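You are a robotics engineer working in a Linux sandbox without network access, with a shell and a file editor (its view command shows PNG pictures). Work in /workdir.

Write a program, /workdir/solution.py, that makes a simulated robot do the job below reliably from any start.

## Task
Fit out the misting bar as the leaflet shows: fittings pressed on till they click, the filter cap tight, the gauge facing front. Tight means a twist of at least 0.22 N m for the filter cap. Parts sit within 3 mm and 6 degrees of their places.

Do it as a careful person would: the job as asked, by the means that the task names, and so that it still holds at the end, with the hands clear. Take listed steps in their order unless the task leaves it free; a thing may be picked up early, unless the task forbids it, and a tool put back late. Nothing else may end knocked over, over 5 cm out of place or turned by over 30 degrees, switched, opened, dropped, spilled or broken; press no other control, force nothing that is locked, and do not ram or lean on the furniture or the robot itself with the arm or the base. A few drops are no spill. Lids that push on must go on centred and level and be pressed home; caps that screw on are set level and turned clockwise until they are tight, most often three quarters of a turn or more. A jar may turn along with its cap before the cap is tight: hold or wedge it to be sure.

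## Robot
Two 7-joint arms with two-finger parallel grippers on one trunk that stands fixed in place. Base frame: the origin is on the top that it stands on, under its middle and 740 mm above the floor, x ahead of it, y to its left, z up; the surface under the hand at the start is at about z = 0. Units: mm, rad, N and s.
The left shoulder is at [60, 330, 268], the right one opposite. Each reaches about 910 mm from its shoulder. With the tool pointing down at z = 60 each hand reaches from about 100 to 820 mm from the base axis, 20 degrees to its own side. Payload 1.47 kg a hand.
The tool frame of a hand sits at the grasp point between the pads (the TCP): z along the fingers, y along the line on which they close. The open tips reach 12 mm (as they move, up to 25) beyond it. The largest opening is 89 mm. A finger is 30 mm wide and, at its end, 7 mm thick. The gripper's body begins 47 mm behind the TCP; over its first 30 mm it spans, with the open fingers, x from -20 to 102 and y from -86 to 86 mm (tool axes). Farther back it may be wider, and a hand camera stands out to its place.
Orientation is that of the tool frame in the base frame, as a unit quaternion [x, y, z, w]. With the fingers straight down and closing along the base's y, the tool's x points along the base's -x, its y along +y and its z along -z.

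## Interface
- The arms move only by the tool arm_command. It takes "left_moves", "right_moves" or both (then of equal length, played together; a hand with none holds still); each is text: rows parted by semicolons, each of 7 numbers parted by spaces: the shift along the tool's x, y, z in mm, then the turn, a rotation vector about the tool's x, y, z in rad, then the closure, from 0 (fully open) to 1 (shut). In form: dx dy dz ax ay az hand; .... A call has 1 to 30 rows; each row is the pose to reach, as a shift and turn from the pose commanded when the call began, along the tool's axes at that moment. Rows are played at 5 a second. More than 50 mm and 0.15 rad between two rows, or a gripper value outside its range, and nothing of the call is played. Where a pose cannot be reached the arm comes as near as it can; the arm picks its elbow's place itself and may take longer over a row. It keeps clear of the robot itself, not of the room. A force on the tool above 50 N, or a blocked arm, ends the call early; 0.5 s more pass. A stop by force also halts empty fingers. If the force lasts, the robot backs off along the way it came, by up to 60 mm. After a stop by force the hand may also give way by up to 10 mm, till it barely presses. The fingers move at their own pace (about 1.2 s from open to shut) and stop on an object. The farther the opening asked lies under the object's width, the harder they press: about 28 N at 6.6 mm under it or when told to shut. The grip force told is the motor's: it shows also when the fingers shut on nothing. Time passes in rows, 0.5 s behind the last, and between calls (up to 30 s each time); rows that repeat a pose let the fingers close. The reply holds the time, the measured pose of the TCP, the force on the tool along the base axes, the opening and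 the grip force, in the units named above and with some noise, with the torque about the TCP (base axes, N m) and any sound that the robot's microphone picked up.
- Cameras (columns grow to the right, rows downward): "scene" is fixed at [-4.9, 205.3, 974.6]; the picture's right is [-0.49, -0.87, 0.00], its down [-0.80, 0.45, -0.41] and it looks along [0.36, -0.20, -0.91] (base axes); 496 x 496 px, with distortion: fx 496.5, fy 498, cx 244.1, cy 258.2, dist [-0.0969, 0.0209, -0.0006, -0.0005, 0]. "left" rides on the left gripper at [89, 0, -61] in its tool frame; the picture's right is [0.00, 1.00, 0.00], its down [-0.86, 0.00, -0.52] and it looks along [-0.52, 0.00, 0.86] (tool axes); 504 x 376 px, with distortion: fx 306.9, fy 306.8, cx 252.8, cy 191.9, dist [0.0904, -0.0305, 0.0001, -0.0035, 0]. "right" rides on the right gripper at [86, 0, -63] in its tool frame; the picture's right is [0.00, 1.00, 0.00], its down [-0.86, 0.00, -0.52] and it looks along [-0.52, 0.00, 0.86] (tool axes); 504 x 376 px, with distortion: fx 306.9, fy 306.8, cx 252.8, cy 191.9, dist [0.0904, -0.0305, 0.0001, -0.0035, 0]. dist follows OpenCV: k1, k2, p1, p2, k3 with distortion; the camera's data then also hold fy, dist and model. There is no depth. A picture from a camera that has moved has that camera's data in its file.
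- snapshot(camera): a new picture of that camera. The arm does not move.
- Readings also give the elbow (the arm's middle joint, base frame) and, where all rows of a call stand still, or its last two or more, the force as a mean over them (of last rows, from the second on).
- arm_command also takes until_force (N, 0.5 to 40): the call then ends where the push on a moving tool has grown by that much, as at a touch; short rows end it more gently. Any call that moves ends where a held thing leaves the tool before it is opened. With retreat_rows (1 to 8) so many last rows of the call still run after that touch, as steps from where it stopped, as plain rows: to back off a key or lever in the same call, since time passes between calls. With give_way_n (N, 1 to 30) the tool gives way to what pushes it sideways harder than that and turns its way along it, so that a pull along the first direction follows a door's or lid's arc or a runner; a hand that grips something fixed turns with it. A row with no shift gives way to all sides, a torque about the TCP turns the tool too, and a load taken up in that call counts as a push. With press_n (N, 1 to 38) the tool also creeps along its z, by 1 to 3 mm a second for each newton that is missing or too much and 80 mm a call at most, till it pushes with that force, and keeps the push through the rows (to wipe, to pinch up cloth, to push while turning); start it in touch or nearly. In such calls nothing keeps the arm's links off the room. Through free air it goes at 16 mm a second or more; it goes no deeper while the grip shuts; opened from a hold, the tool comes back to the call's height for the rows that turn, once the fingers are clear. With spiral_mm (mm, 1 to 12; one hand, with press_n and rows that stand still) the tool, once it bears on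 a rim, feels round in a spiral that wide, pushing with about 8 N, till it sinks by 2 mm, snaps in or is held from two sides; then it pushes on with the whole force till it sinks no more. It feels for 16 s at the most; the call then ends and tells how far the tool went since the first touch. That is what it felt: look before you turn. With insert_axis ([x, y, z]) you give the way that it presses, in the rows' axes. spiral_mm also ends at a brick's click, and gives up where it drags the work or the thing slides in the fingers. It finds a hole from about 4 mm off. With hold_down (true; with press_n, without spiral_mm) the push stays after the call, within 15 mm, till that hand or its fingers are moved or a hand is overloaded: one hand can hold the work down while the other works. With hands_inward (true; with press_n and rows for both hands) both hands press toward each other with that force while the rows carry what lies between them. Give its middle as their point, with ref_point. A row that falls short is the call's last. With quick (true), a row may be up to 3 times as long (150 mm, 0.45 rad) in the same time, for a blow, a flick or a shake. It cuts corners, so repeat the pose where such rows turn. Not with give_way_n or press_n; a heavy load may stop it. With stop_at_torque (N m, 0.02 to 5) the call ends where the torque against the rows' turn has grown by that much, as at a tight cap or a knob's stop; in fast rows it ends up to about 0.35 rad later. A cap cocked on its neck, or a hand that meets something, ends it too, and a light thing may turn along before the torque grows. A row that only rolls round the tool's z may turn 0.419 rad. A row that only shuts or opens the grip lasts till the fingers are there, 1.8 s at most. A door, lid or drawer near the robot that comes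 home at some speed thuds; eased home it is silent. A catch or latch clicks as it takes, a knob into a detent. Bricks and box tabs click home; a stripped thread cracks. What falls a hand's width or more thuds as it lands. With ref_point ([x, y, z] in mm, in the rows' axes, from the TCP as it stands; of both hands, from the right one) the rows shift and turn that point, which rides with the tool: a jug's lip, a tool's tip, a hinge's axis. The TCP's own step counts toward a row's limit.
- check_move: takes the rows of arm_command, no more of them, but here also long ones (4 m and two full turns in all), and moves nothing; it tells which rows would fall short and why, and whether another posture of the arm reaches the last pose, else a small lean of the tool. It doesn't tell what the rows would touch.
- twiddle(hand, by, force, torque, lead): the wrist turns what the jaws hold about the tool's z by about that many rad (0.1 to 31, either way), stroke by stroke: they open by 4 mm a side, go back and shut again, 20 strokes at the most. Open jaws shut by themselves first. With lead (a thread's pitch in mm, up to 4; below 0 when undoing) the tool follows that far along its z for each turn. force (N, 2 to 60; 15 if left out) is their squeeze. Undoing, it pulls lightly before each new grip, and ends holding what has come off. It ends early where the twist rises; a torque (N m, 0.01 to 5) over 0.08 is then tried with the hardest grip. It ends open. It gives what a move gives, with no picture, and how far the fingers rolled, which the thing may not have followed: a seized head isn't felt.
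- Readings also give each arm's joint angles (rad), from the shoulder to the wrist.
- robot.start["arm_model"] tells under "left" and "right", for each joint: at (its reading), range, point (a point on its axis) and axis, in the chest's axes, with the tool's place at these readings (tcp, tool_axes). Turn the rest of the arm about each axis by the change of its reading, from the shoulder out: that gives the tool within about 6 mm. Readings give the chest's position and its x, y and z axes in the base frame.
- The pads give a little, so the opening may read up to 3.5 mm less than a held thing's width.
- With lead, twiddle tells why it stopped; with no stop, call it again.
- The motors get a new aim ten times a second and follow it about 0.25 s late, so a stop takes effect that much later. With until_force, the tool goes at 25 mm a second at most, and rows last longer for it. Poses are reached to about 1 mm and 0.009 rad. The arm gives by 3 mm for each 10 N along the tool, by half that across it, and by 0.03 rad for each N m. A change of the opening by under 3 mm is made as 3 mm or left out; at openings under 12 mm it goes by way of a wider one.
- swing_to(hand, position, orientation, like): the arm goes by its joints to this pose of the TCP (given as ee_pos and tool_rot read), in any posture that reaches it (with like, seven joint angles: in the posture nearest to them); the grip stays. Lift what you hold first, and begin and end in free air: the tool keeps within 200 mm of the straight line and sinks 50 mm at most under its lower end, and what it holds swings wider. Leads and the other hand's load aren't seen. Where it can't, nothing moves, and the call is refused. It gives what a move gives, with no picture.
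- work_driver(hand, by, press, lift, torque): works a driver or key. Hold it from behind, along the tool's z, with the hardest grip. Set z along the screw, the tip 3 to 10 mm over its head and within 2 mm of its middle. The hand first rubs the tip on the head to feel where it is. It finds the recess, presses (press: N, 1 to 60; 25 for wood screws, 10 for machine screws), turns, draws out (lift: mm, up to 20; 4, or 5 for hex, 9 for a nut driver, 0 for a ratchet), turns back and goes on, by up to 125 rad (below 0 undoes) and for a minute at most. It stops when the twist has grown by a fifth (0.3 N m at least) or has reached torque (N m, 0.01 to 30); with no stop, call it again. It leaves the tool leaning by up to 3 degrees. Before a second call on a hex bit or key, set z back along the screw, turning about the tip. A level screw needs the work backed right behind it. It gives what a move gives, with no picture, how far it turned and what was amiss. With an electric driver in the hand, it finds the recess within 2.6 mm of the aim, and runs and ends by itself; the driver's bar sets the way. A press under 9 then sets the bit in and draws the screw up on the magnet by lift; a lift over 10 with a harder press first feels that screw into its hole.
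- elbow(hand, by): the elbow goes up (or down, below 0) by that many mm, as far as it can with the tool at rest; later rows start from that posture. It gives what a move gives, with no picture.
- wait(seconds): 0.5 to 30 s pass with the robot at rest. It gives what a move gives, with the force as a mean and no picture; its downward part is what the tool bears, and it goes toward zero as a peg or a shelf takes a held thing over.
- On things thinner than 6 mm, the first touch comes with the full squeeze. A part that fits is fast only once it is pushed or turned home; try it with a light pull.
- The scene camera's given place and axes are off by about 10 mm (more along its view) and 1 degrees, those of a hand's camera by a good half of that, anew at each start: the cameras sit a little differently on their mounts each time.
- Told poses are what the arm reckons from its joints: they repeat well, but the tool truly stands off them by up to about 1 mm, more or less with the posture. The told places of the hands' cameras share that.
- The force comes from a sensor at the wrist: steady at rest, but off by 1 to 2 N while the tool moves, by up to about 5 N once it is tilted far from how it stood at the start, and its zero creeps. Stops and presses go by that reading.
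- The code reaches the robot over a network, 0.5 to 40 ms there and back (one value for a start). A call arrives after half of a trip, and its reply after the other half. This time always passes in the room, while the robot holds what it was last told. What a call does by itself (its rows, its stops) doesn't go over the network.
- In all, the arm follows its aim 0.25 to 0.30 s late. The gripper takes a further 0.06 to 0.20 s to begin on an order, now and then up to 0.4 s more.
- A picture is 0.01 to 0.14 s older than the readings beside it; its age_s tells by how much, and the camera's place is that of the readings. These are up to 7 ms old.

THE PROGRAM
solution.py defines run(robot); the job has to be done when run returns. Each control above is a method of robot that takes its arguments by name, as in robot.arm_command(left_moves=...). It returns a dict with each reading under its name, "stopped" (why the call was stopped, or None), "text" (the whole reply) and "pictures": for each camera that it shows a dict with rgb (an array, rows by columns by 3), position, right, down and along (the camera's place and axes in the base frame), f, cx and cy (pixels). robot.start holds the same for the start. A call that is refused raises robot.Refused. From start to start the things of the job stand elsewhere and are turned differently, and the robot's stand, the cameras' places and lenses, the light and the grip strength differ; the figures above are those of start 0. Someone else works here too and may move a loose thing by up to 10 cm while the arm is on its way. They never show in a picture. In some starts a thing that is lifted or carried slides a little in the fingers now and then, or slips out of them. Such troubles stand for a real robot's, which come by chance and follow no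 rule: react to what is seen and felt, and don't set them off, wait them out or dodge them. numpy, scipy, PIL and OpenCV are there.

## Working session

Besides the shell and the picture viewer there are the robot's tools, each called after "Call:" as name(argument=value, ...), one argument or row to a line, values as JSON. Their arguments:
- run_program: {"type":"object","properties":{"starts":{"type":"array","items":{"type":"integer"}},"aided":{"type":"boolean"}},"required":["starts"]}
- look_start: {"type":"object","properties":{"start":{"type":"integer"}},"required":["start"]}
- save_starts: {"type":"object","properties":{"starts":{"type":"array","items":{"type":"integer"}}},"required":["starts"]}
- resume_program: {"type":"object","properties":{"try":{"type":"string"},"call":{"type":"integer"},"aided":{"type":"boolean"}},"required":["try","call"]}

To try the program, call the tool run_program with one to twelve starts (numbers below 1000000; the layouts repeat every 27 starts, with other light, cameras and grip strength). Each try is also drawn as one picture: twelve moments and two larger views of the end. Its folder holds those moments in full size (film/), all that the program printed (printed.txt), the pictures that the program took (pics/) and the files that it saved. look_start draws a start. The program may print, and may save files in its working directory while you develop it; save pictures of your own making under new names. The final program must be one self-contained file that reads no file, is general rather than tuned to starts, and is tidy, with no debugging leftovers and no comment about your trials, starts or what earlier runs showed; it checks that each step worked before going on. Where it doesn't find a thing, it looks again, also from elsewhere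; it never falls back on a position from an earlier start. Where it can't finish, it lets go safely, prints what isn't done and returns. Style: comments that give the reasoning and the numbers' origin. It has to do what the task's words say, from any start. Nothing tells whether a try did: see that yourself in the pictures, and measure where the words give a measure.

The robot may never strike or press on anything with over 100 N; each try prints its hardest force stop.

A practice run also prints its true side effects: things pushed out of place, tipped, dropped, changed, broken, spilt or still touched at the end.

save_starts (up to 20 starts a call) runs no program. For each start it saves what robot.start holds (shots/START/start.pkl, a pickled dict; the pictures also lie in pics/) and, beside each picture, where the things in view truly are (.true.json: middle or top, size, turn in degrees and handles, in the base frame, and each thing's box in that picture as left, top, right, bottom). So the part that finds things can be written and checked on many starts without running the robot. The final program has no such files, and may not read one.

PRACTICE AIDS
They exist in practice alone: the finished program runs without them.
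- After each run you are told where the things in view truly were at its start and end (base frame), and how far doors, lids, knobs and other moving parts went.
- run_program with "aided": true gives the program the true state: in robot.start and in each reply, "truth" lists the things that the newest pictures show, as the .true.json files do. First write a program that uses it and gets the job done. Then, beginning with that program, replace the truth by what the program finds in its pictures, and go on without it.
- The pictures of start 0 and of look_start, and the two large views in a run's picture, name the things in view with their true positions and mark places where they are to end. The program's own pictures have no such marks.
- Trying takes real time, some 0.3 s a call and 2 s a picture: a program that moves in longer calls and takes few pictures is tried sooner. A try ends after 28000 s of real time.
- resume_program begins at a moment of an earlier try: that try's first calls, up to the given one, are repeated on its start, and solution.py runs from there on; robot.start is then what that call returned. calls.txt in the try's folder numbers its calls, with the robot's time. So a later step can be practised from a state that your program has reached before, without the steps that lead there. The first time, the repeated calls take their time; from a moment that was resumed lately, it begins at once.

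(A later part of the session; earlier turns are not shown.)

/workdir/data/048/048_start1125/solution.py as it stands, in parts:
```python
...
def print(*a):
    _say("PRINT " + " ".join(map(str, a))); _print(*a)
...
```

View /workdir/view/a.png

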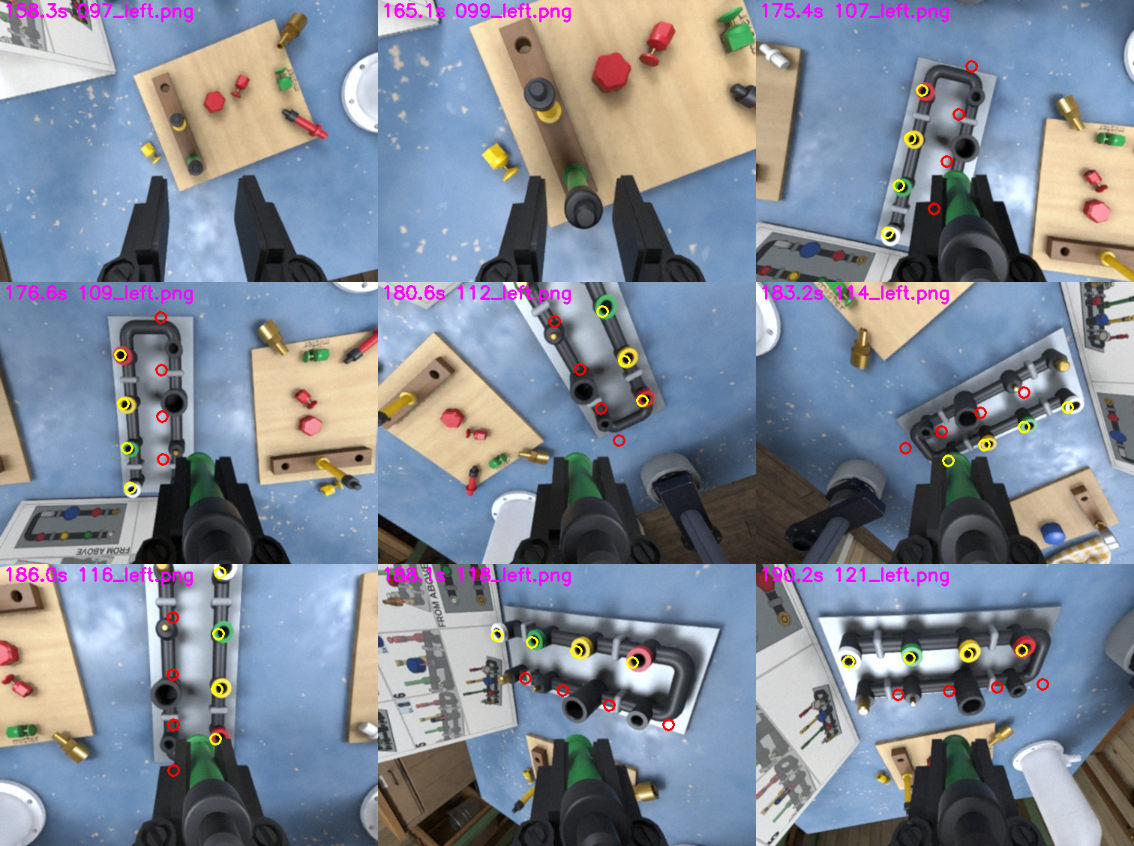

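View /workdir/view/b.png

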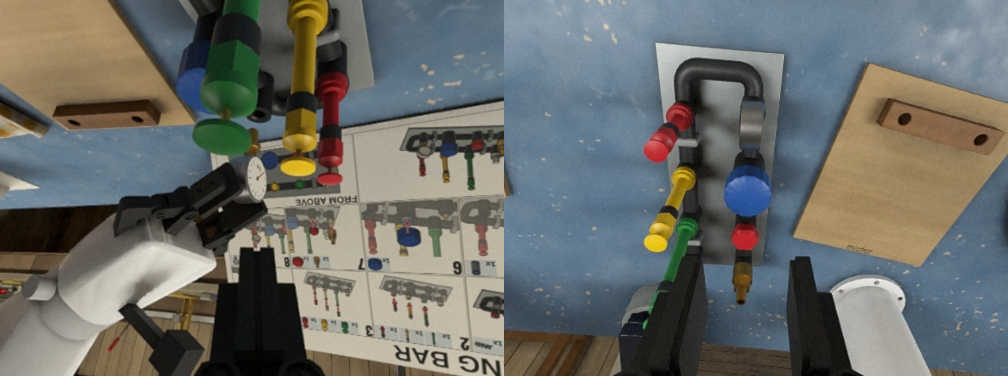

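```bash
cd /workdir; cmp solution.py final_049.py && echo same
```

```text
same
```

Call:
run_program(
  starts=[2014,2015,2016,2017,2018,2019,2020,2021,2022,2023,2024,2025],
)

```text
start 2014: the program ran to its end; ended at 1595 s after 826 calls; force stops 0; side effects: none; picture: runs/050_start2014/film.png
truly, at the start (base frame, mm): misting bar stand middle [265.0, -121.0, 37.0], turned 90.0 degrees; filter screen middle [461.0, -377.0, 11.0], turned -103.0 degrees; red mist nozzle middle [343.0, 217.0, 18.0], turned -104.0 degrees; yellow riser pipe middle [390.0, 190.0, 61.0], turned -90.0 degrees; yellow mist nozzle middle [277.0, 149.0, 18.0], turned -58.0 degrees; green riser pipe middle [390.0, 250.0, 74.0], turned -90.0 degrees; filter cap middle [309.0, -435.0, 22.0], turned -91.0 degrees; pressure gauge middle [431.0, -425.0, 19.0], turned -18.0 degrees; end stopper middle [222.0, -454.0, 20.0], turned 142.0 degrees; tap grip middle [370.0, 54.0, 8.0], turned 180.0 degrees; ware board middle [310.0, 190.0, 13.0], turned -90.0 degrees; leaflet middle [584.0, -59.0, 133.0], turned -89.0 degrees; ware board middle [310.0, -390.0, 13.0], turned -91.0 degrees
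truly, at the end (base frame, mm): misting bar stand middle [266.0, -122.0, 37.0], turned 90.0 degrees; red riser pipe middle [229.0, -32.0, 75.0], turned 17.0 degrees; red mist nozzle middle [229.0, -32.0, 120.0], turned -13.0 degrees; yellow riser pipe middle [230.0, -102.0, 88.0], turned 40.0 degrees; yellow mist nozzle middle [230.0, -102.0, 144.0], turned -25.0 degrees; green riser pipe middle [230.0, -172.0, 100.0], turned -132.0 degrees; green mist nozzle middle [230.0, -172.0, 170.0], turned -47.0 degrees; filter cap middle [302.0, -97.0, 76.0], turned -158.0 degrees; pressure gauge middle [301.0, -22.0, 73.0], turned 90.0 degrees; end stopper middle [230.0, -242.0, 56.0], turned -66.0 degrees; tap grip middle [302.0, -177.0, 55.0], turned -26.0 degrees; hose coupling middle [302.0, -241.0, 71.0], turned 144.0 degrees
green nozzle: no longer in place: coupling
The misting bar is fitted out.

start 2015: the program ran to its end; ended at 1688 s after 851 calls; force stops 1, the hardest at 50 N; side effects: none; picture: runs/050_start2015/film.png
truly, at the start (base frame, mm): misting bar stand middle [261.0, -20.0, 37.0], turned 27.0 degrees; filter screen middle [208.0, -377.0, 34.0], turned 2.0 degrees; red riser pipe middle [213.0, 197.0, 16.0], turned -162.0 degrees; red mist nozzle middle [279.0, 252.0, 18.0], turned 31.0 degrees; yellow riser pipe middle [388.0, 291.0, 61.0], turned -91.0 degrees; yellow mist nozzle middle [197.0, 263.0, 18.0], turned 78.0 degrees; green riser pipe middle [389.0, 351.0, 74.0], turned -91.0 degrees; green mist nozzle middle [444.0, 340.0, 13.0], turned -41.0 degrees; filter cap middle [292.0, -345.0, 22.0], turned -73.0 degrees; pressure gauge middle [368.0, -321.0, 47.0], turned -73.0 degrees; end stopper middle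 [198.0, -288.0, 20.0], turned 38.0 degrees; tap grip middle [414.0, 140.0, 8.0], turned 80.0 degrees; hose coupling middle [234.0, 352.0, 21.0], turned -118.0 degrees; leaflet middle [558.0, 32.0, 133.0], turned -88.0 degrees; ware board middle [308.0, 292.0, 13.0], turned -91.0 degrees; ware board middle [278.0, -302.0, 13.0], turned -73.0 degrees
truly, at the end (base frame, mm): misting bar stand middle [261.0, -20.0, 37.0], turned 26.0 degrees; red riser pipe middle [325.0, 52.0, 75.0], turned -58.0 degrees; red mist nozzle middle [325.0, 52.0, 119.0], turned -76.0 degrees; yellow riser pipe middle [263.0, 21.0, 88.0], turned -16.0 degrees; yellow mist nozzle middle [263.0, 21.0, 144.0], turned -86.0 degrees; green riser pipe middle [200.0, -10.0, 100.0], turned -45.0 degrees; green mist nozzle middle [200.0, -10.0, 170.0], turned -25.0 degrees; filter cap middle [299.0, -41.0, 76.0], turned 107.0 degrees; pressure gauge middle [366.0, -8.0, 73.0], turned 26.0 degrees; end stopper middle [137.0, -41.0, 56.0], turned -37.0 degrees; tap grip middle [228.0, -77.0, 55.0], turned 88.0 degrees; hose coupling middle [169.0, -106.0, 71.0], turned -37.0 degrees
green riser: the green riser slipped out
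coupling: the coupling slipped out
The misting bar is fitted out.

start 2016: the program ran to its end; ended at 1437 s after 750 calls; force stops 0; side effects: none; picture: runs/050_start2016/film.png
truly, at the start (base frame, mm): misting bar stand middle [265.0, -7.0, 37.0], turned -96.0 degrees; filter screen middle [276.0, -194.0, 34.0], turned 145.0 degrees; red riser pipe middle [311.0, 235.0, 19.0], turned -66.0 degrees; red mist nozzle middle [356.0, 206.0, 18.0], turned 46.0 degrees; yellow riser pipe middle [390.0, 290.0, 61.0], turned -90.0 degrees; yellow mist nozzle middle [219.0, 162.0, 9.0], turned -93.0 degrees; green riser pipe middle [390.0, 350.0, 74.0], turned -90.0 degrees; green mist nozzle middle [444.0, 334.0, 13.0], turned -53.0 degrees; filter cap middle [298.0, -348.0, 22.0], turned -138.0 degrees; pressure gauge middle [394.0, -330.0, 47.0], turned -91.0 degrees; end stopper middle [430.0, -403.0, 11.0], turned -83.0 degrees; tap grip middle [196.0, 276.0, 17.0], turned -50.0 degrees; hose coupling middle [328.0, 291.0, 21.0], turned 33.0 degrees; leaflet middle [578.0, 45.0, 133.0], turned -91.0 degrees; ware board middle [310.0, 290.0, 13.0], turned -90.0 degrees; ware board middle [314.0, -284.0, 13.0], turned -91.0 degrees
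truly, at the end (base frame, mm): misting bar stand middle [264.0, -7.0, 37.0], turned -96.0 degrees; red riser pipe middle [291.0, -100.0, 75.0], turned -63.0 degrees; red mist nozzle middle [291.0, -100.0, 120.0], turned -43.0 degrees; yellow riser pipe middle [298.0, -30.0, 88.0], turned 177.0 degrees; yellow mist nozzle middle [298.0, -30.0, 144.0], turned -177.0 degrees; green riser pipe middle [305.0, 39.0, 100.0], turned 16.0 degrees; green mist nozzle middle [305.0, 39.0, 169.0], turned -53.0 degrees; filter cap middle [226.0, -28.0, 76.0], turned -8.0 degrees; pressure gauge middle [218.0, -103.0, 73.0], turned -96.0 degrees; end stopper middle [312.0, 109.0, 56.0], turned 37.0 degrees; tap grip middle [234.0, 51.0, 55.0], turned -156.0 degrees; hose coupling middle [240.0, 116.0, 71.0], turned -105.0 degrees
The misting bar is fitted out.

start 2017: the program ran to its end; ended at 1709 s after 850 calls; force stops 0; side effects: none; picture: runs/050_start2017/film.png
truly, at the start (base frame, mm): misting bar stand middle [279.0, 243.0, 37.0], turned -91.0 degrees; filter screen middle [197.0, 17.0, 34.0], turned 47.0 degrees; red riser pipe middle [351.0, 595.0, 19.0], turned -14.0 degrees; red mist nozzle middle [262.0, 599.0, 18.0], turned 107.0 degrees; yellow riser pipe middle [384.0, 551.0, 61.0], turned -97.0 degrees; yellow mist nozzle middle [150.0, 600.0, 9.0], turned 3.0 degrees; green riser pipe middle [392.0, 611.0, 74.0], turned -97.0 degrees; green mist nozzle middle [428.0, 569.0, 16.0], turned -14.0 degrees; filter cap middle [289.0, -73.0, 22.0], turned -59.0 degrees; pressure gauge middle [447.0, -91.0, 13.0], turned -40.0 degrees; end stopper middle [420.0, 117.0, 11.0], turned 108.0 degrees; tap grip middle [402.0, 402.0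, 8.0], turned -98.0 degrees; hose coupling middle [331.0, 528.0, 21.0], turned -179.0 degrees; ware board middle [308.0, -55.0, 13.0], turned -90.0 degrees; leaflet middle [563.0, 220.0, 133.0], turned -87.0 degrees; ware board middle [305.0, 562.0, 13.0], turned -97.0 degrees
truly, at the end (base frame, mm): misting bar stand middle [279.0, 243.0, 37.0], turned -91.0 degrees; red riser pipe middle [314.0, 152.0, 75.0], turned -2.0 degrees; red mist nozzle middle [314.0, 152.0, 120.0], turned -14.0 degrees; yellow riser pipe middle [315.0, 222.0, 88.0], turned 72.0 degrees; yellow mist nozzle middle [315.0, 222.0, 145.0], turned 36.0 degrees; green riser pipe middle [316.0, 292.0, 100.0], turned 161.0 degrees; green mist nozzle middle [316.0, 292.0, 169.0], turned -38.0 degrees; filter cap middle [243.0, 218.0, 76.0], turned 66.0 degrees; pressure gauge middle [242.0, 143.0, 73.0], turned -91.0 degrees; end stopper middle [318.0, 362.0, 56.0], turned 93.0 degrees; tap grip middle [244.0, 298.0, 55.0], turned 151.0 degrees; hose coupling middle [245.0, 363.0, 71.0], turned 10.0 degrees
gauge: the gauge slipped out
The misting bar is fitted out.

start 2018: the program ran to its end; ended at 1742 s after 899 calls; force stops 0; side effects: none; picture: runs/050_start2018/film.png
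truly, at the start (base frame, mm): misting bar stand middle [271.0, 36.0, 37.0], turned 151.0 degrees; filter screen middle [224.0, -342.0, 34.0], turned 141.0 degrees; red riser pipe middle [187.0, 239.0, 15.0], turned 179.0 degrees; red mist nozzle middle [310.0, 350.0, 25.0], turned -90.0 degrees; yellow riser pipe middle [390.0, 290.0, 61.0], turned -90.0 degrees; yellow mist nozzle middle [350.0, 225.0, 18.0], turned 105.0 degrees; green riser pipe middle [390.0, 350.0, 74.0], turned -90.0 degrees; green mist nozzle middle [443.0, 306.0, 9.0], turned 79.0 degrees; filter cap middle [287.0, -316.0, 22.0], turned 99.0 degrees; pressure gauge middle [383.0, -330.0, 47.0], turned -94.0 degrees; end stopper middle [327.0, -401.0, 11.0], turned 27.0 degrees; tap grip middle [290.0, 259.0, 17.0], turned 60.0 degrees; hose coupling middle [426.0, 250.0, 21.0], turned 158.0 degrees; leaflet middle [576.0, -45.0, 133.0], turned -88.0 degrees; ware board middle [310.0, 290.0, 13.0], turned -90.0 degrees; ware board middle [306.0, -279.0, 13.0], turned -94.0 degrees
truly, at the end (base frame, mm): misting bar stand middle [271.0, 37.0, 37.0], turned 152.0 degrees; red riser pipe middle [175.0, 48.0, 75.0], turned -176.0 degrees; red mist nozzle middle [175.0, 48.0, 119.0], turned -71.0 degrees; yellow riser pipe middle [236.0, 15.0, 88.0], turned 54.0 degrees; yellow mist nozzle middle [236.0, 15.0, 144.0], turned 83.0 degrees; green riser pipe middle [298.0, -18.0, 100.0], turned -162.0 degrees; green mist nozzle middle [298.0, -18.0, 169.0], turned 8.0 degrees; filter cap middle [266.0, 81.0, 76.0], turned 95.0 degrees; pressure gauge middle [200.0, 117.0, 73.0], turned 152.0 degrees; end stopper middle [359.0, -51.0, 56.0], turned 61.0 degrees; tap grip middle [336.0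, 43.0, 55.0], turned 34.0 degrees; hose coupling middle [393.0, 12.0, 71.0], turned -123.0 degrees
coupling: the fingers don't get down to the coupling
tap: the tap slipped out
The misting bar is fitted out.

start 2019: the program ran to its end; ended at 1613 s after 801 calls; force stops 2, the hardest at 50 N; side effects: none; picture: runs/050_start2019/film.png
truly, at the start (base frame, mm): misting bar stand middle [252.0, -115.0, 37.0], turned -88.0 degrees; filter screen middle [209.0, -384.0, 34.0], turned 126.0 degrees; red riser pipe middle [477.0, 248.0, 10.0], turned -131.0 degrees; red mist nozzle middle [338.0, 262.0, 18.0], turned 22.0 degrees; yellow riser pipe middle [390.0, 190.0, 61.0], turned -90.0 degrees; yellow mist nozzle middle [273.0, 248.0, 18.0], turned 138.0 degrees; green riser pipe middle [390.0, 250.0, 74.0], turned -90.0 degrees; green mist nozzle middle [413.0, 39.0, 9.0], turned 161.0 degrees; filter cap middle [343.0, -444.0, 22.0], turned -38.0 degrees; pressure gauge middle [440.0, -449.0, 17.0], turned 151.0 degrees; end stopper middle [352.0, -321.0, 20.0], turned 163.0 degrees; tap grip middle [400.0, 84.0, 15.0], turned -63.0 degrees; hose coupling middle [166.0, 107.0, 13.0], turned 174.0 degrees; leaflet middle [558.0, -106.0, 133.0], turned -88.0 degrees; ware board middle [310.0, 190.0, 13.0], turned -90.0 degrees; ware board middle [310.0, -390.0, 13.0], turned -90.0 degrees
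truly, at the end (base frame, mm): misting bar stand middle [252.0, -115.0, 37.0], turned -88.0 degrees; red riser pipe middle [291.0, -204.0, 75.0], turned -85.0 degrees; red mist nozzle middle [291.0, -204.0, 119.0], turned -82.0 degrees; yellow riser pipe middle [288.0, -134.0, 88.0], turned 36.0 degrees; yellow mist nozzle middle [288.0, -134.0, 145.0], turned -36.0 degrees; green riser pipe middle [286.0, -64.0, 100.0], turned 35.0 degrees; green mist nozzle middle [286.0, -64.0, 169.0], turned -66.0 degrees; filter cap middle [216.0, -141.0, 76.0], turned 44.0 degrees; pressure gauge middle [219.0, -216.0, 73.0], turned -88.0 degrees; end stopper middle [283.0, 6.0, 56.0], turned -1.0 degrees; tap grip middle [214.0, -61.0, 55.0], turned 31.0 degrees; hose coupling middle [212.0, 4.0, 71.0], turned 124.0 degrees
The misting bar is fitted out.

start 2020: the program ran to its end; ended at 1751 s after 868 calls; force stops 1, the hardest at 50 N; side effects: none; picture: runs/050_start2020/film.png
truly, at the start (base frame, mm): misting bar stand middle [273.0, 276.0, 37.0], turned 179.0 degrees; filter screen middle [381.0, -193.0, 34.0], turned 21.0 degrees; red riser pipe middle [199.0, 374.0, 17.0], turned -36.0 degrees; red mist nozzle middle [336.0, 506.0, 18.0], turned 30.0 degrees; yellow riser pipe middle [390.0, 490.0, 61.0], turned -90.0 degrees; yellow mist nozzle middle [354.0, 372.0, 9.0], turned -62.0 degrees; green riser pipe middle [390.0, 550.0, 74.0], turned -90.0 degrees; green mist nozzle middle [134.0, 442.0, 9.0], turned -2.0 degrees; filter cap middle [292.0, -160.0, 22.0], turned 130.0 degrees; pressure gauge middle [374.0, -142.0, 47.0], turned -87.0 degrees; tap grip middle [323.0, 450.0, 17.0], turned -127.0 degrees; hose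 coupling middle [240.0, 535.0, 36.0], turned -90.0 degrees; ware board middle [310.0, 490.0, 13.0], turned -90.0 degrees; tea towel middle [283.0, -354.0, 18.0], its own corners [[276.0, -341.0, 1.0], [230.0, -446.0, 5.0], [239.0, -439.0, 14.0], [391.0, -278.0, 1.0]], 30% lying open; ware board middle [292.0, -101.0, 13.0], turned -87.0 degrees
truly, at the end (base frame, mm): misting bar stand middle [273.0, 276.0, 37.0], turned 179.0 degrees; red riser pipe middle [183.0, 242.0, 75.0], turned -63.0 degrees; red mist nozzle middle [183.0, 242.0, 119.0], turned -117.0 degrees; yellow riser pipe middle [253.0, 240.0, 88.0], turned -127.0 degrees; yellow mist nozzle middle [253.0, 240.0, 144.0], turned -113.0 degrees; green riser pipe middle [323.0, 239.0, 100.0], turned 36.0 degrees; green mist nozzle middle [323.0, 239.0, 169.0], turned -70.0 degrees; filter cap middle [249.0, 313.0, 76.0], turned 131.0 degrees; pressure gauge middle [174.0, 314.0, 73.0], turned 178.0 degrees; end stopper middle [393.0, 237.0, 56.0], turned 84.0 degrees; tap grip middle [329.0, 311.0, 55.0], turned 117.0 degrees; hose coupling middle [394.0, 309.0, 71.0], turned -163.0 degrees
screen: no longer in place: gauge
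The misting bar is fitted out.

start 2021: the program ran to its end; ended at 1657 s after 818 calls; force stops 0; side effects: none; picture: runs/050_start2021/film.png
truly, at the start (base frame, mm): misting bar stand middle [230.0, -5.0, 37.0], turned 7.0 degrees; filter screen middle [206.0, -230.0, 34.0], turned 38.0 degrees; red riser pipe middle [206.0, 347.0, 19.0], turned 9.0 degrees; red mist nozzle middle [414.0, 171.0, 9.0], turned -22.0 degrees; yellow riser pipe middle [383.0, 289.0, 61.0], turned -86.0 degrees; yellow mist nozzle middle [192.0, 286.0, 18.0], turned 68.0 degrees; green riser pipe middle [379.0, 348.0, 74.0], turned -86.0 degrees; green mist nozzle middle [344.0, 217.0, 18.0], turned -168.0 degrees; filter cap middle [296.0, -313.0, 22.0], turned 155.0 degrees; pressure gauge middle [412.0, -341.0, 14.0], turned -157.0 degrees; end stopper middle [252.0, -230.0, 20.0], turned 82.0 degrees; tap grip middle [259.0, 271.0, 17.0], turned -13.0 degrees; hose coupling middle [251.0, 349.0, 21.0], turned -110.0 degrees; leaflet middle [553.0, 22.0, 133.0], turned -92.0 degrees; ware board middle [303.0, 283.0, 13.0], turned -86.0 degrees; ware board middle [285.0, -286.0, 13.0], turned -99.0 degrees
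truly, at the end (base frame, mm): misting bar stand middle [230.0, -6.0, 37.0], turned 6.0 degrees; red riser pipe middle [315.0, 40.0, 75.0], turned 92.0 degrees; red mist nozzle middle [315.0, 40.0, 120.0], turned 14.0 degrees; yellow riser pipe middle [246.0, 32.0, 88.0], turned -151.0 degrees; yellow mist nozzle middle [246.0, 32.0, 145.0], turned 14.0 degrees; green riser pipe middle [176.0, 24.0, 100.0], turned 165.0 degrees; green mist nozzle middle [176.0, 24.0, 169.0], turned -17.0 degrees; filter cap middle [259.0, -39.0, 76.0], turned 15.0 degrees; pressure gauge middle [333.0, -30.0, 73.0], turned 6.0 degrees; end stopper middle [107.0, 16.0, 56.0], turned 115.0 degrees; tap grip middle [179.0, -48.0, 55.0], turned 7.0 degrees; hose coupling middle [115.0, -55.0, 71.0], turned -62.0 degrees
gauge: no longer in place: gauge
The misting bar is fitted out.

start 2022: the program ran to its end; ended at 1517 s after 782 calls; force stops 1, the hardest at 50 N; side effects: none; picture: runs/050_start2022/film.png
truly, at the start (base frame, mm): misting bar stand middle [272.0, -11.0, 37.0], turned -93.0 degrees; filter screen middle [340.0, -270.0, 34.0], turned 140.0 degrees; red riser pipe middle [145.0, 251.0, 10.0], turned -19.0 degrees; red mist nozzle middle [379.0, 137.0, 9.0], turned -70.0 degrees; yellow riser pipe middle [390.0, 290.0, 61.0], turned -90.0 degrees; yellow mist nozzle middle [421.0, 163.0, 9.0], turned -175.0 degrees; green riser pipe middle [390.0, 350.0, 74.0], turned -90.0 degrees; green mist nozzle middle [265.0, 290.0, 18.0], turned 160.0 degrees; filter cap middle [342.0, -353.0, 22.0], turned -22.0 degrees; pressure gauge middle [396.0, -356.0, 47.0], turned -91.0 degrees; tap grip middle [348.0, 229.0, 17.0], turned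 -141.0 degrees; hose coupling middle [224.0, 312.0, 21.0], turned -90.0 degrees; leaflet middle [567.0, -75.0, 133.0], turned -93.0 degrees; ware board middle [310.0, 290.0, 13.0], turned -90.0 degrees; ware board middle [317.0, -310.0, 13.0], turned -91.0 degrees
truly, at the end (base frame, mm): misting bar stand middle [271.0, -12.0, 37.0], turned -93.0 degrees; red riser pipe middle [303.0, -103.0, 75.0], turned -91.0 degrees; red mist nozzle middle [303.0, -103.0, 120.0], turned -6.0 degrees; yellow riser pipe middle [306.0, -33.0, 88.0], turned 8.0 degrees; yellow mist nozzle middle [306.0, -33.0, 144.0], turned -40.0 degrees; green riser pipe middle [309.0, 37.0, 100.0], turned -180.0 degrees; green mist nozzle middle [309.0, 37.0, 169.0], turned -55.0 degrees; filter cap middle [234.0, -35.0, 76.0], turned 21.0 degrees; pressure gauge middle [230.0, -110.0, 73.0], turned -92.0 degrees; end stopper middle [312.0, 107.0, 56.0], turned 3.0 degrees; tap grip middle [237.0, 45.0, 55.0], turned 87.0 degrees; hose coupling middle [240.0, 110.0, 71.0], turned -162.0 degrees
screen: no longer in place: gauge
The misting bar is fitted out.

start 2023: the program ran to its end; ended at 1513 s after 744 calls; force stops 1, the hardest at 50 N; side effects: none; picture: runs/050_start2023/film.png
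truly, at the start (base frame, mm): misting bar stand middle [256.0, -15.0, 37.0], turned 36.0 degrees; filter screen middle [229.0, -380.0, 34.0], turned 76.0 degrees; red riser pipe middle [321.0, 316.0, 19.0], turned 151.0 degrees; red mist nozzle middle [363.0, 162.0, 9.0], turned -33.0 degrees; yellow riser pipe middle [390.0, 290.0, 61.0], turned -90.0 degrees; yellow mist nozzle middle [434.0, 300.0, 14.0], turned -32.0 degrees; green riser pipe middle [390.0, 350.0, 74.0], turned -90.0 degrees; green mist nozzle middle [416.0, 195.0, 18.0], turned 24.0 degrees; filter cap middle [321.0, -355.0, 22.0], turned 175.0 degrees; pressure gauge middle [436.0, -353.0, 19.0], turned -99.0 degrees; end stopper middle [317.0, -272.0, 20.0], turned 73.0 degrees; tap grip middle [353.0, 212.0, 17.0], turned 101.0 degrees; hose coupling middle [270.0, 331.0, 21.0], turned -62.0 degrees; leaflet middle [563.0, 11.0, 133.0], turned -87.0 degrees; ware board middle [310.0, 290.0, 13.0], turned -90.0 degrees; ware board middle [299.0, -303.0, 13.0], turned -83.0 degrees
truly, at the end (base frame, mm): misting bar stand middle [256.0, -15.0, 37.0], turned 36.0 degrees; red riser pipe middle [308.0, 67.0, 75.0], turned -71.0 degrees; red mist nozzle middle [308.0, 66.0, 120.0], turned -70.0 degrees; yellow riser pipe middle [251.0, 26.0, 88.0], turned 21.0 degrees; yellow mist nozzle middle [251.0, 26.0, 145.0], turned -73.0 degrees; green riser pipe middle [194.0, -15.0, 100.0], turned -7.0 degrees; green mist nozzle middle [194.0, -15.0, 169.0], turned -51.0 degrees; filter cap middle [297.0, -30.0, 76.0], turned 1.0 degrees; pressure gauge middle [358.0, 14.0, 73.0], turned 36.0 degrees; end stopper middle [137.0, -56.0, 56.0], turned -82.0 degrees; tap grip middle [232.0,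 -76.0, 55.0], turned -145.0 degrees; hose coupling middle [179.0, -114.0, 71.0], turned -28.0 degrees
gauge: no longer in place: gauge
The misting bar is fitted out.

start 2024: the program ran to its end; ended at 1551 s after 818 calls; force stops 0; side effects: none; picture: runs/050_start2024/film.png
truly, at the start (base frame, mm): misting bar stand middle [232.0, -20.0, 37.0], turned 35.0 degrees; filter screen middle [201.0, -240.0, 34.0], turned 92.0 degrees; red riser pipe middle [260.0, 253.0, 19.0], turned 171.0 degrees; red mist nozzle middle [412.0, 152.0, 9.0], turned -49.0 degrees; yellow riser pipe middle [381.0, 294.0, 61.0], turned -89.0 degrees; yellow mist nozzle middle [337.0, 334.0, 18.0], turned 158.0 degrees; green riser pipe middle [380.0, 354.0, 74.0], turned -89.0 degrees; green mist nozzle middle [262.0, 324.0, 18.0], turned -127.0 degrees; filter cap middle [307.0, -326.0, 22.0], turned -87.0 degrees; pressure gauge middle [387.0, -321.0, 47.0], turned -87.0 degrees; end stopper middle [294.0, -240.0, 20.0], turned -13.0 degrees; tap grip middle [175.0, 310.0, 15.0], turned 56.0 degrees; hose coupling middle [215.0, 222.0, 21.0], turned 120.0 degrees; leaflet middle [571.0, -9.0, 133.0], turned -88.0 degrees; ware board middle [301.0, 293.0, 13.0], turned -89.0 degrees; ware board middle [304.0, -281.0, 13.0], turned -87.0 degrees
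truly, at the end (base frame, mm): misting bar stand middle [232.0, -20.0, 37.0], turned 35.0 degrees; red riser pipe middle [285.0, 61.0, 75.0], turned 79.0 degrees; red mist nozzle middle [285.0, 61.0, 119.0], turned 58.0 degrees; yellow riser pipe middle [227.0, 21.0, 88.0], turned 56.0 degrees; yellow mist nozzle middle [227.0, 21.0, 144.0], turned 74.0 degrees; green riser pipe middle [170.0, -19.0, 100.0], turned -123.0 degrees; green mist nozzle middle [170.0, -19.0, 170.0], turned 73.0 degrees; filter cap middle [273.0, -35.0, 76.0], turned 116.0 degrees; pressure gauge middle [334.0, 8.0, 73.0], turned 35.0 degrees; end stopper middle [113.0, -60.0, 56.0], turned -24.0 degrees; tap grip middle [207.0, -81.0, 55.0], turned 35.0 degrees; hose coupling middle [154.0, -118.0, 71.0], turned -20.0 degrees
The misting bar is fitted out.

start 2025: the simulator could not run this start; take another
```

```bash
cd /workdir; cat > exp/check50.py <<'EOF'
import numpy as np
K='rr rn yr yn gr gn cap ga st tap co'.split()
E={
2014:((266,-122,90),[(229,-32,75),(229,-32,120),(230,-102,88),(230,-102,144),(230,-172,100),(230,-172,170),(302,-97,76),(301,-22,73,90),(230,-242,56),(302,-177,55,-26),(302,-241,71)]),
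2015:((261,-20,26),[(325,52,75),(325,52,119),(263,21,88),(263,21,144),(200,-10,100),(200,-10,170),(299,-41,76),(366,-8,73,26),(137,-41,56),(228,-77,55,88),(169,-106,71)]),
2016:((264,-7,-96),[(291,-100,75),(291,-100,120),(298,-30,88),(298,-30,144),(305,39,100),(305,39,169),(226,-28,76),(218,-103,73,-96),(312,109,56),(234,51,55,-156),(240,116,71)]),
2017:((279,243,-91),[(314,152,75),(314,152,120),(315,222,88),(315,222,145),(316,292,100),(316,292,169),(243,218,76),(242,143,73,-91),(318,362,56),(244,298,55,151),(245,363,71)]),
2018:((271,37,152),[(175,48,75),(175,48,119),(236,15,88),(236,15,144),(298,-18,100),(298,-18,169),(266,81,76),(200,117,73,152),(359,-51,56),(336,43,55,34),(393,12,71)]),
2019:((252,-115,-88),[(291,-204,75),(291,-204,119),(288,-134,88),(288,-134,145),(286,-64,100),(286,-64,169),(216,-141,76),(219,-216,73,-88),(283,6,56),(214,-61,55,31),(212,4,71)]),
2020:((273,276,179),[(183,242,75),(183,242,119),(253,240,88),(253,240,144),(323,239,100),(323,239,169),(249,313,76),(174,314,73,178),(393,237,56),(329,311,55,117),(394,309,71)]),
2021:((230,-6,6),[(315,40,75),(315,40,120),(246,32,88),(246,32,145),(176,24,100),(176,24,169),(259,-39,76),(333,-30,73,6),(107,16,56),(179,-48,55,7),(115,-55,71)]),
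2022:((271,-12,-93),[(303,-103,75),(303,-103,120),(306,-33,88),(306,-33,144),(309,37,100),(309,37,169),(234,-35,76),(230,-110,73,-92),(312,107,56),(237,45,55,87),(240,110,71)]),
2023:((256,-15,36),[(308,67,75),(308,66,120),(251,26,88),(251,26,145),(194,-15,100),(194,-15,169),(297,-30,76),(358,14,73,36),(137,-56,56),(232,-76,55,-145),(179,-114,71)]),
2024:((232,-20,35),[(285,61,75),(285,61,119),(227,21,88),(227,21,144),(170,-19,100),(170,-19,170),(273,-35,76),(334,8,73,35),(113,-60,56),(207,-81,55,35),(154,-118,71)])}
S=dict(rr=(90,36,75),rn=(90,36,119.5),yr=(20,36,88),yn=(20,36,144.5),gr=(-50,36,100),gn=(-50,36,169.5),st=(-120,36,56),cap=(25,-36,76),ga=(100,-36,73),tap=(-55,-36,55),co=(-120,-36,71))
for k,((x,y,a),L) in E.items():
    P=dict(zip(K,L)); c,s=np.cos(np.radians(a)),np.sin(np.radians(a))
    d={n:np.linalg.norm([x+c*S[n][0]-s*S[n][1]-p[0],y+s*S[n][0]+c*S[n][1]-p[1],S[n][2]-p[2]]) for n,p in P.items()}
    print(k,'worst %.1f mm'%max(d.values()),'gauge',(P['ga'][3]-a+180)%360-180,'tap',(P['tap'][3]-a+30)%60-30)
EOF
python3 exp/check50.py; cmp solution.py final_049.py && cmp solution.py runs/050_start2024/solution.py && echo "solution.py is the file that ran"
grep -c "slipped out" runs/049_*/printed.txt runs/050_*/printed.txt | grep -v ":0"; grep -l "later than\|Not done" runs/049_*/printed.txt runs/050_*/printed.txt; grep -h "get down" runs/049_*/printed.txt runs/050_*/printed.txt; grep -l "no longer in place" runs/049_*/printed.txt runs/050_*/printed.txt | wc -l; ls runs | grep 050_start2025
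```

```text
2014 worst 1.1 mm gauge 0 tap 4
2015 worst 1.2 mm gauge 0 tap 2
2016 worst 0.9 mm gauge 0 tap 0
2017 worst 1.0 mm gauge 0 tap 2
2018 worst 1.3 mm gauge 0 tap 2
2019 worst 0.9 mm gauge 0 tap -1
2020 worst 1.1 mm gauge -1 tap -2
2021 worst 1.4 mm gauge 0 tap 1
2022 worst 1.6 mm gauge 1 tap 0
2023 worst 1.3 mm gauge 0 tap -1
2024 worst 0.9 mm gauge 0 tap 0
solution.py is the file that ran
runs/049_start2002/printed.txt:1
runs/049_start2013/printed.txt:1
runs/050_start2015/printed.txt:2
runs/050_start2017/printed.txt:1
runs/050_start2018/printed.txt:1
runs/050_start2025/printed.txt:5
green nozzle: the fingers don't get down to the green nozzle
coupling: the fingers don't get down to the coupling
11
050_start2025
```

View /workdir/runs/050_start2015/film.png

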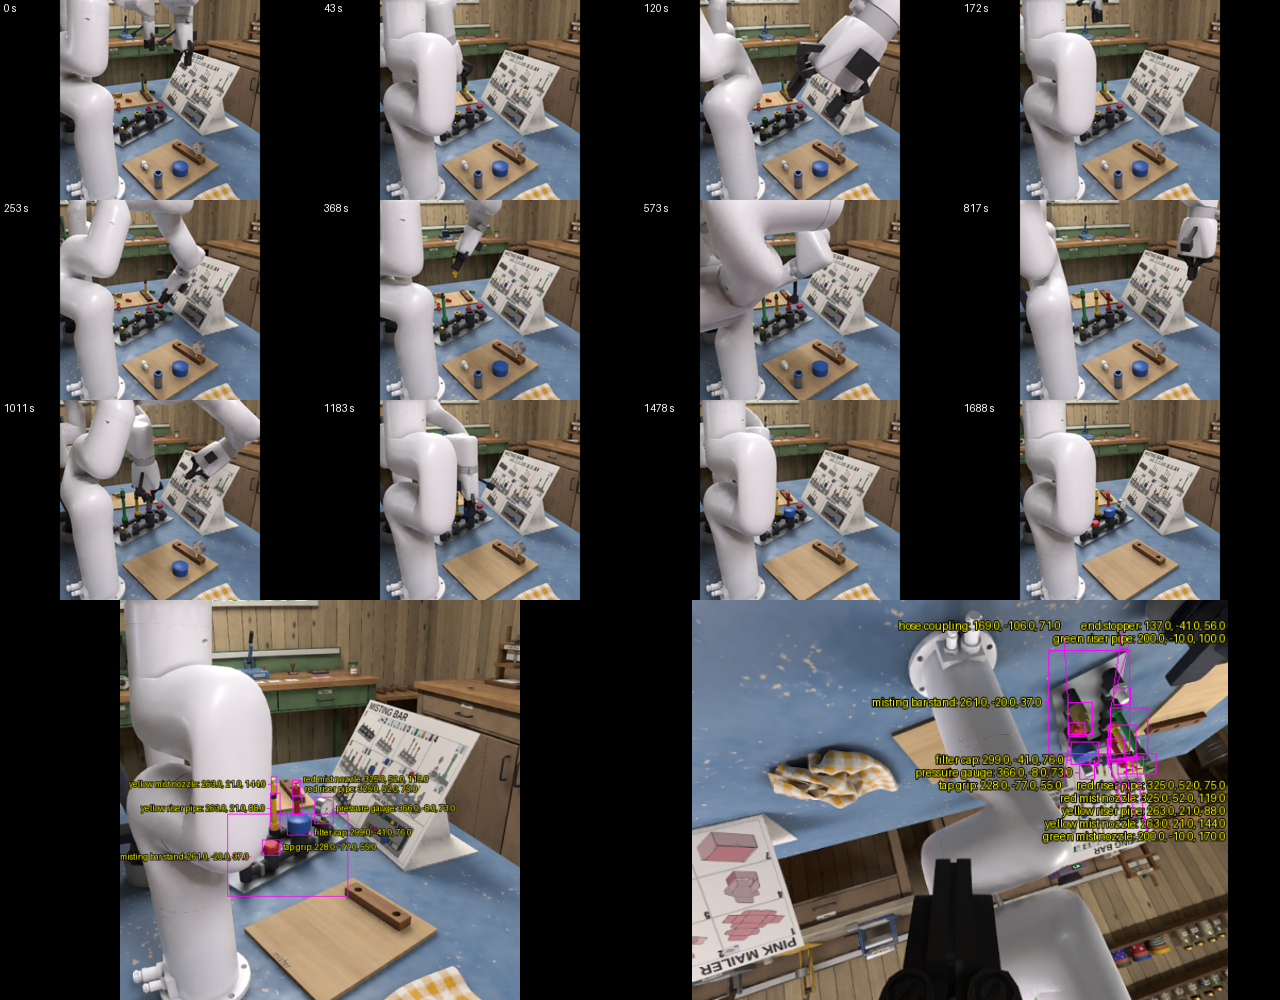

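```bash
cd /workdir; ls -la runs/050_start2025; cat runs/050_start2025/printed.txt; wc -l runs/050_start2025/calls.txt; tail -5 runs/050_start2025/calls.txt; ls -lt --time-style=full-iso runs/050_start2025/pics | head -4; ls runs/050_start2025/pics | grep -c png; ls -l --time-style=full-iso runs/050_start2024/printed.txt
```

```text
total 268
drwxr-xr-x   4 agent agent   4096 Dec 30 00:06 .
drwxr-xr-x 192 agent agent  12288 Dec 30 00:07 ..
drwxr-xr-x   2 agent agent  69632 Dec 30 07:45 .link
drwxr-xr-x   2 agent agent  28672 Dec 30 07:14 pics
-rw-r--r--   1 agent agent    611 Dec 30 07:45 printed.txt
-rw-r--r--   1 agent agent 143686 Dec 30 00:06 solution.py
coupling: the coupling slipped out
tap: the tap slipped out
tap: the tap slipped out
tap: the tap can't be got hold of
tap: the tap can't be got hold of
tap: the tap slipped out
tap: the tap can't be got hold of
tap: the tap slipped out
tap: the tap can't be got hold of
tap: the tap can't be got hold of
tap: the tap can't be got hold of
tap: the tap can't be got hold of
tap: the tap can't be got hold of
tap: the tap can't be got hold of
tap: the tap can't be got hold of
tap: the tap can't be got hold of
tap: the tap can't be got hold of
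tap: the tap can't be got hold of
tap: the tap can't be got hold of
total 114920
-rw-r--r-- 1 agent agent    272 1970-01-01 00:00:00.000000000 +0000 000_left.json
-rw-r--r-- 1 agent agent 294644 1970-01-01 00:00:00.000000000 +0000 000_left.png
-rw-r--r-- 1 agent agent    273 1970-01-01 00:00:00.000000000 +0000 000_right.json
369
-rw-r--r-- 1 agent agent 31 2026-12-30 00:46:52.746458129 +0000 runs/050_start2024/printed.txt
wc: runs/050_start2025/calls.txt: No such file or directory
tail: cannot open 'runs/050_start2025/calls.txt' for reading: No such file or directory
```

```bash
cd /workdir; timeout 60 python3 - <<'EOF'
import glob,os,cv2,numpy as np,time
fs=sorted(glob.glob('runs/050_start2025/pics/*.png'),key=lambda f:int(os.path.basename(f).split('_')[0]))
for k in (120,140,160,180,220,260,300,340,len(fs)-1): print(os.path.basename(fs[k]),time.strftime('%H:%M',time.gmtime(os.path.getmtime(fs[k]))),end=' | ')
sel=[fs[k] for k in (-1,-2,-3,-7,-40,-120)]
ims=[cv2.putText(cv2.imread(f),os.path.basename(f),(4,18),0,.6,(255,0,255),2) for f in sel]
cv2.imwrite('view/a.png',np.vstack([np.hstack(ims[:3]),np.hstack(ims[3:])]))
EOF
```

```text
686_left.png 00:00 | 781_right.png 00:00 | 872_right.png 00:00 | 938_right.png 00:00 | 1061_right.png 00:00 | 1213_right.png 00:00 | 1344_right.png 00:00 | 1470_right.png 00:00 | 1553_right.png 00:00 | 
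```

View /workdir/view/a.png

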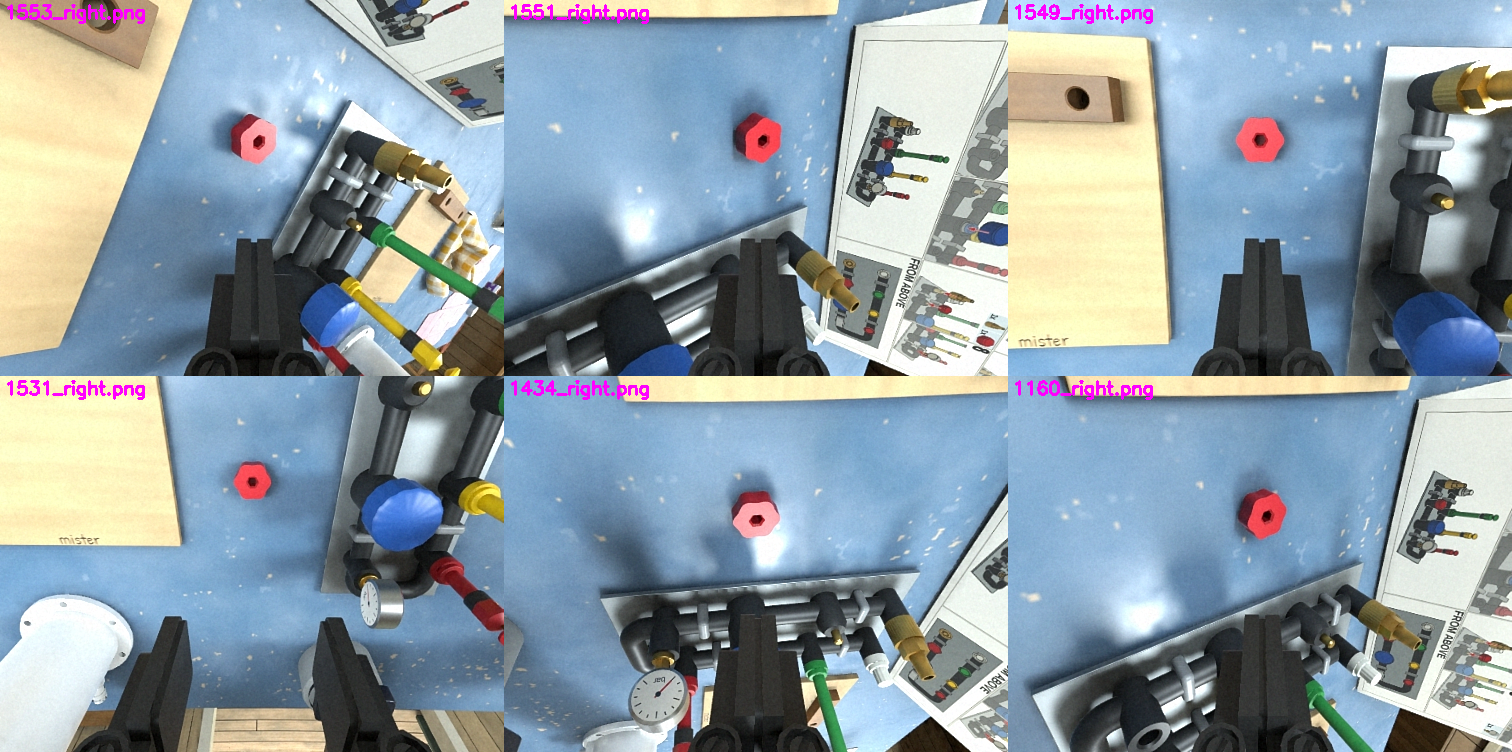

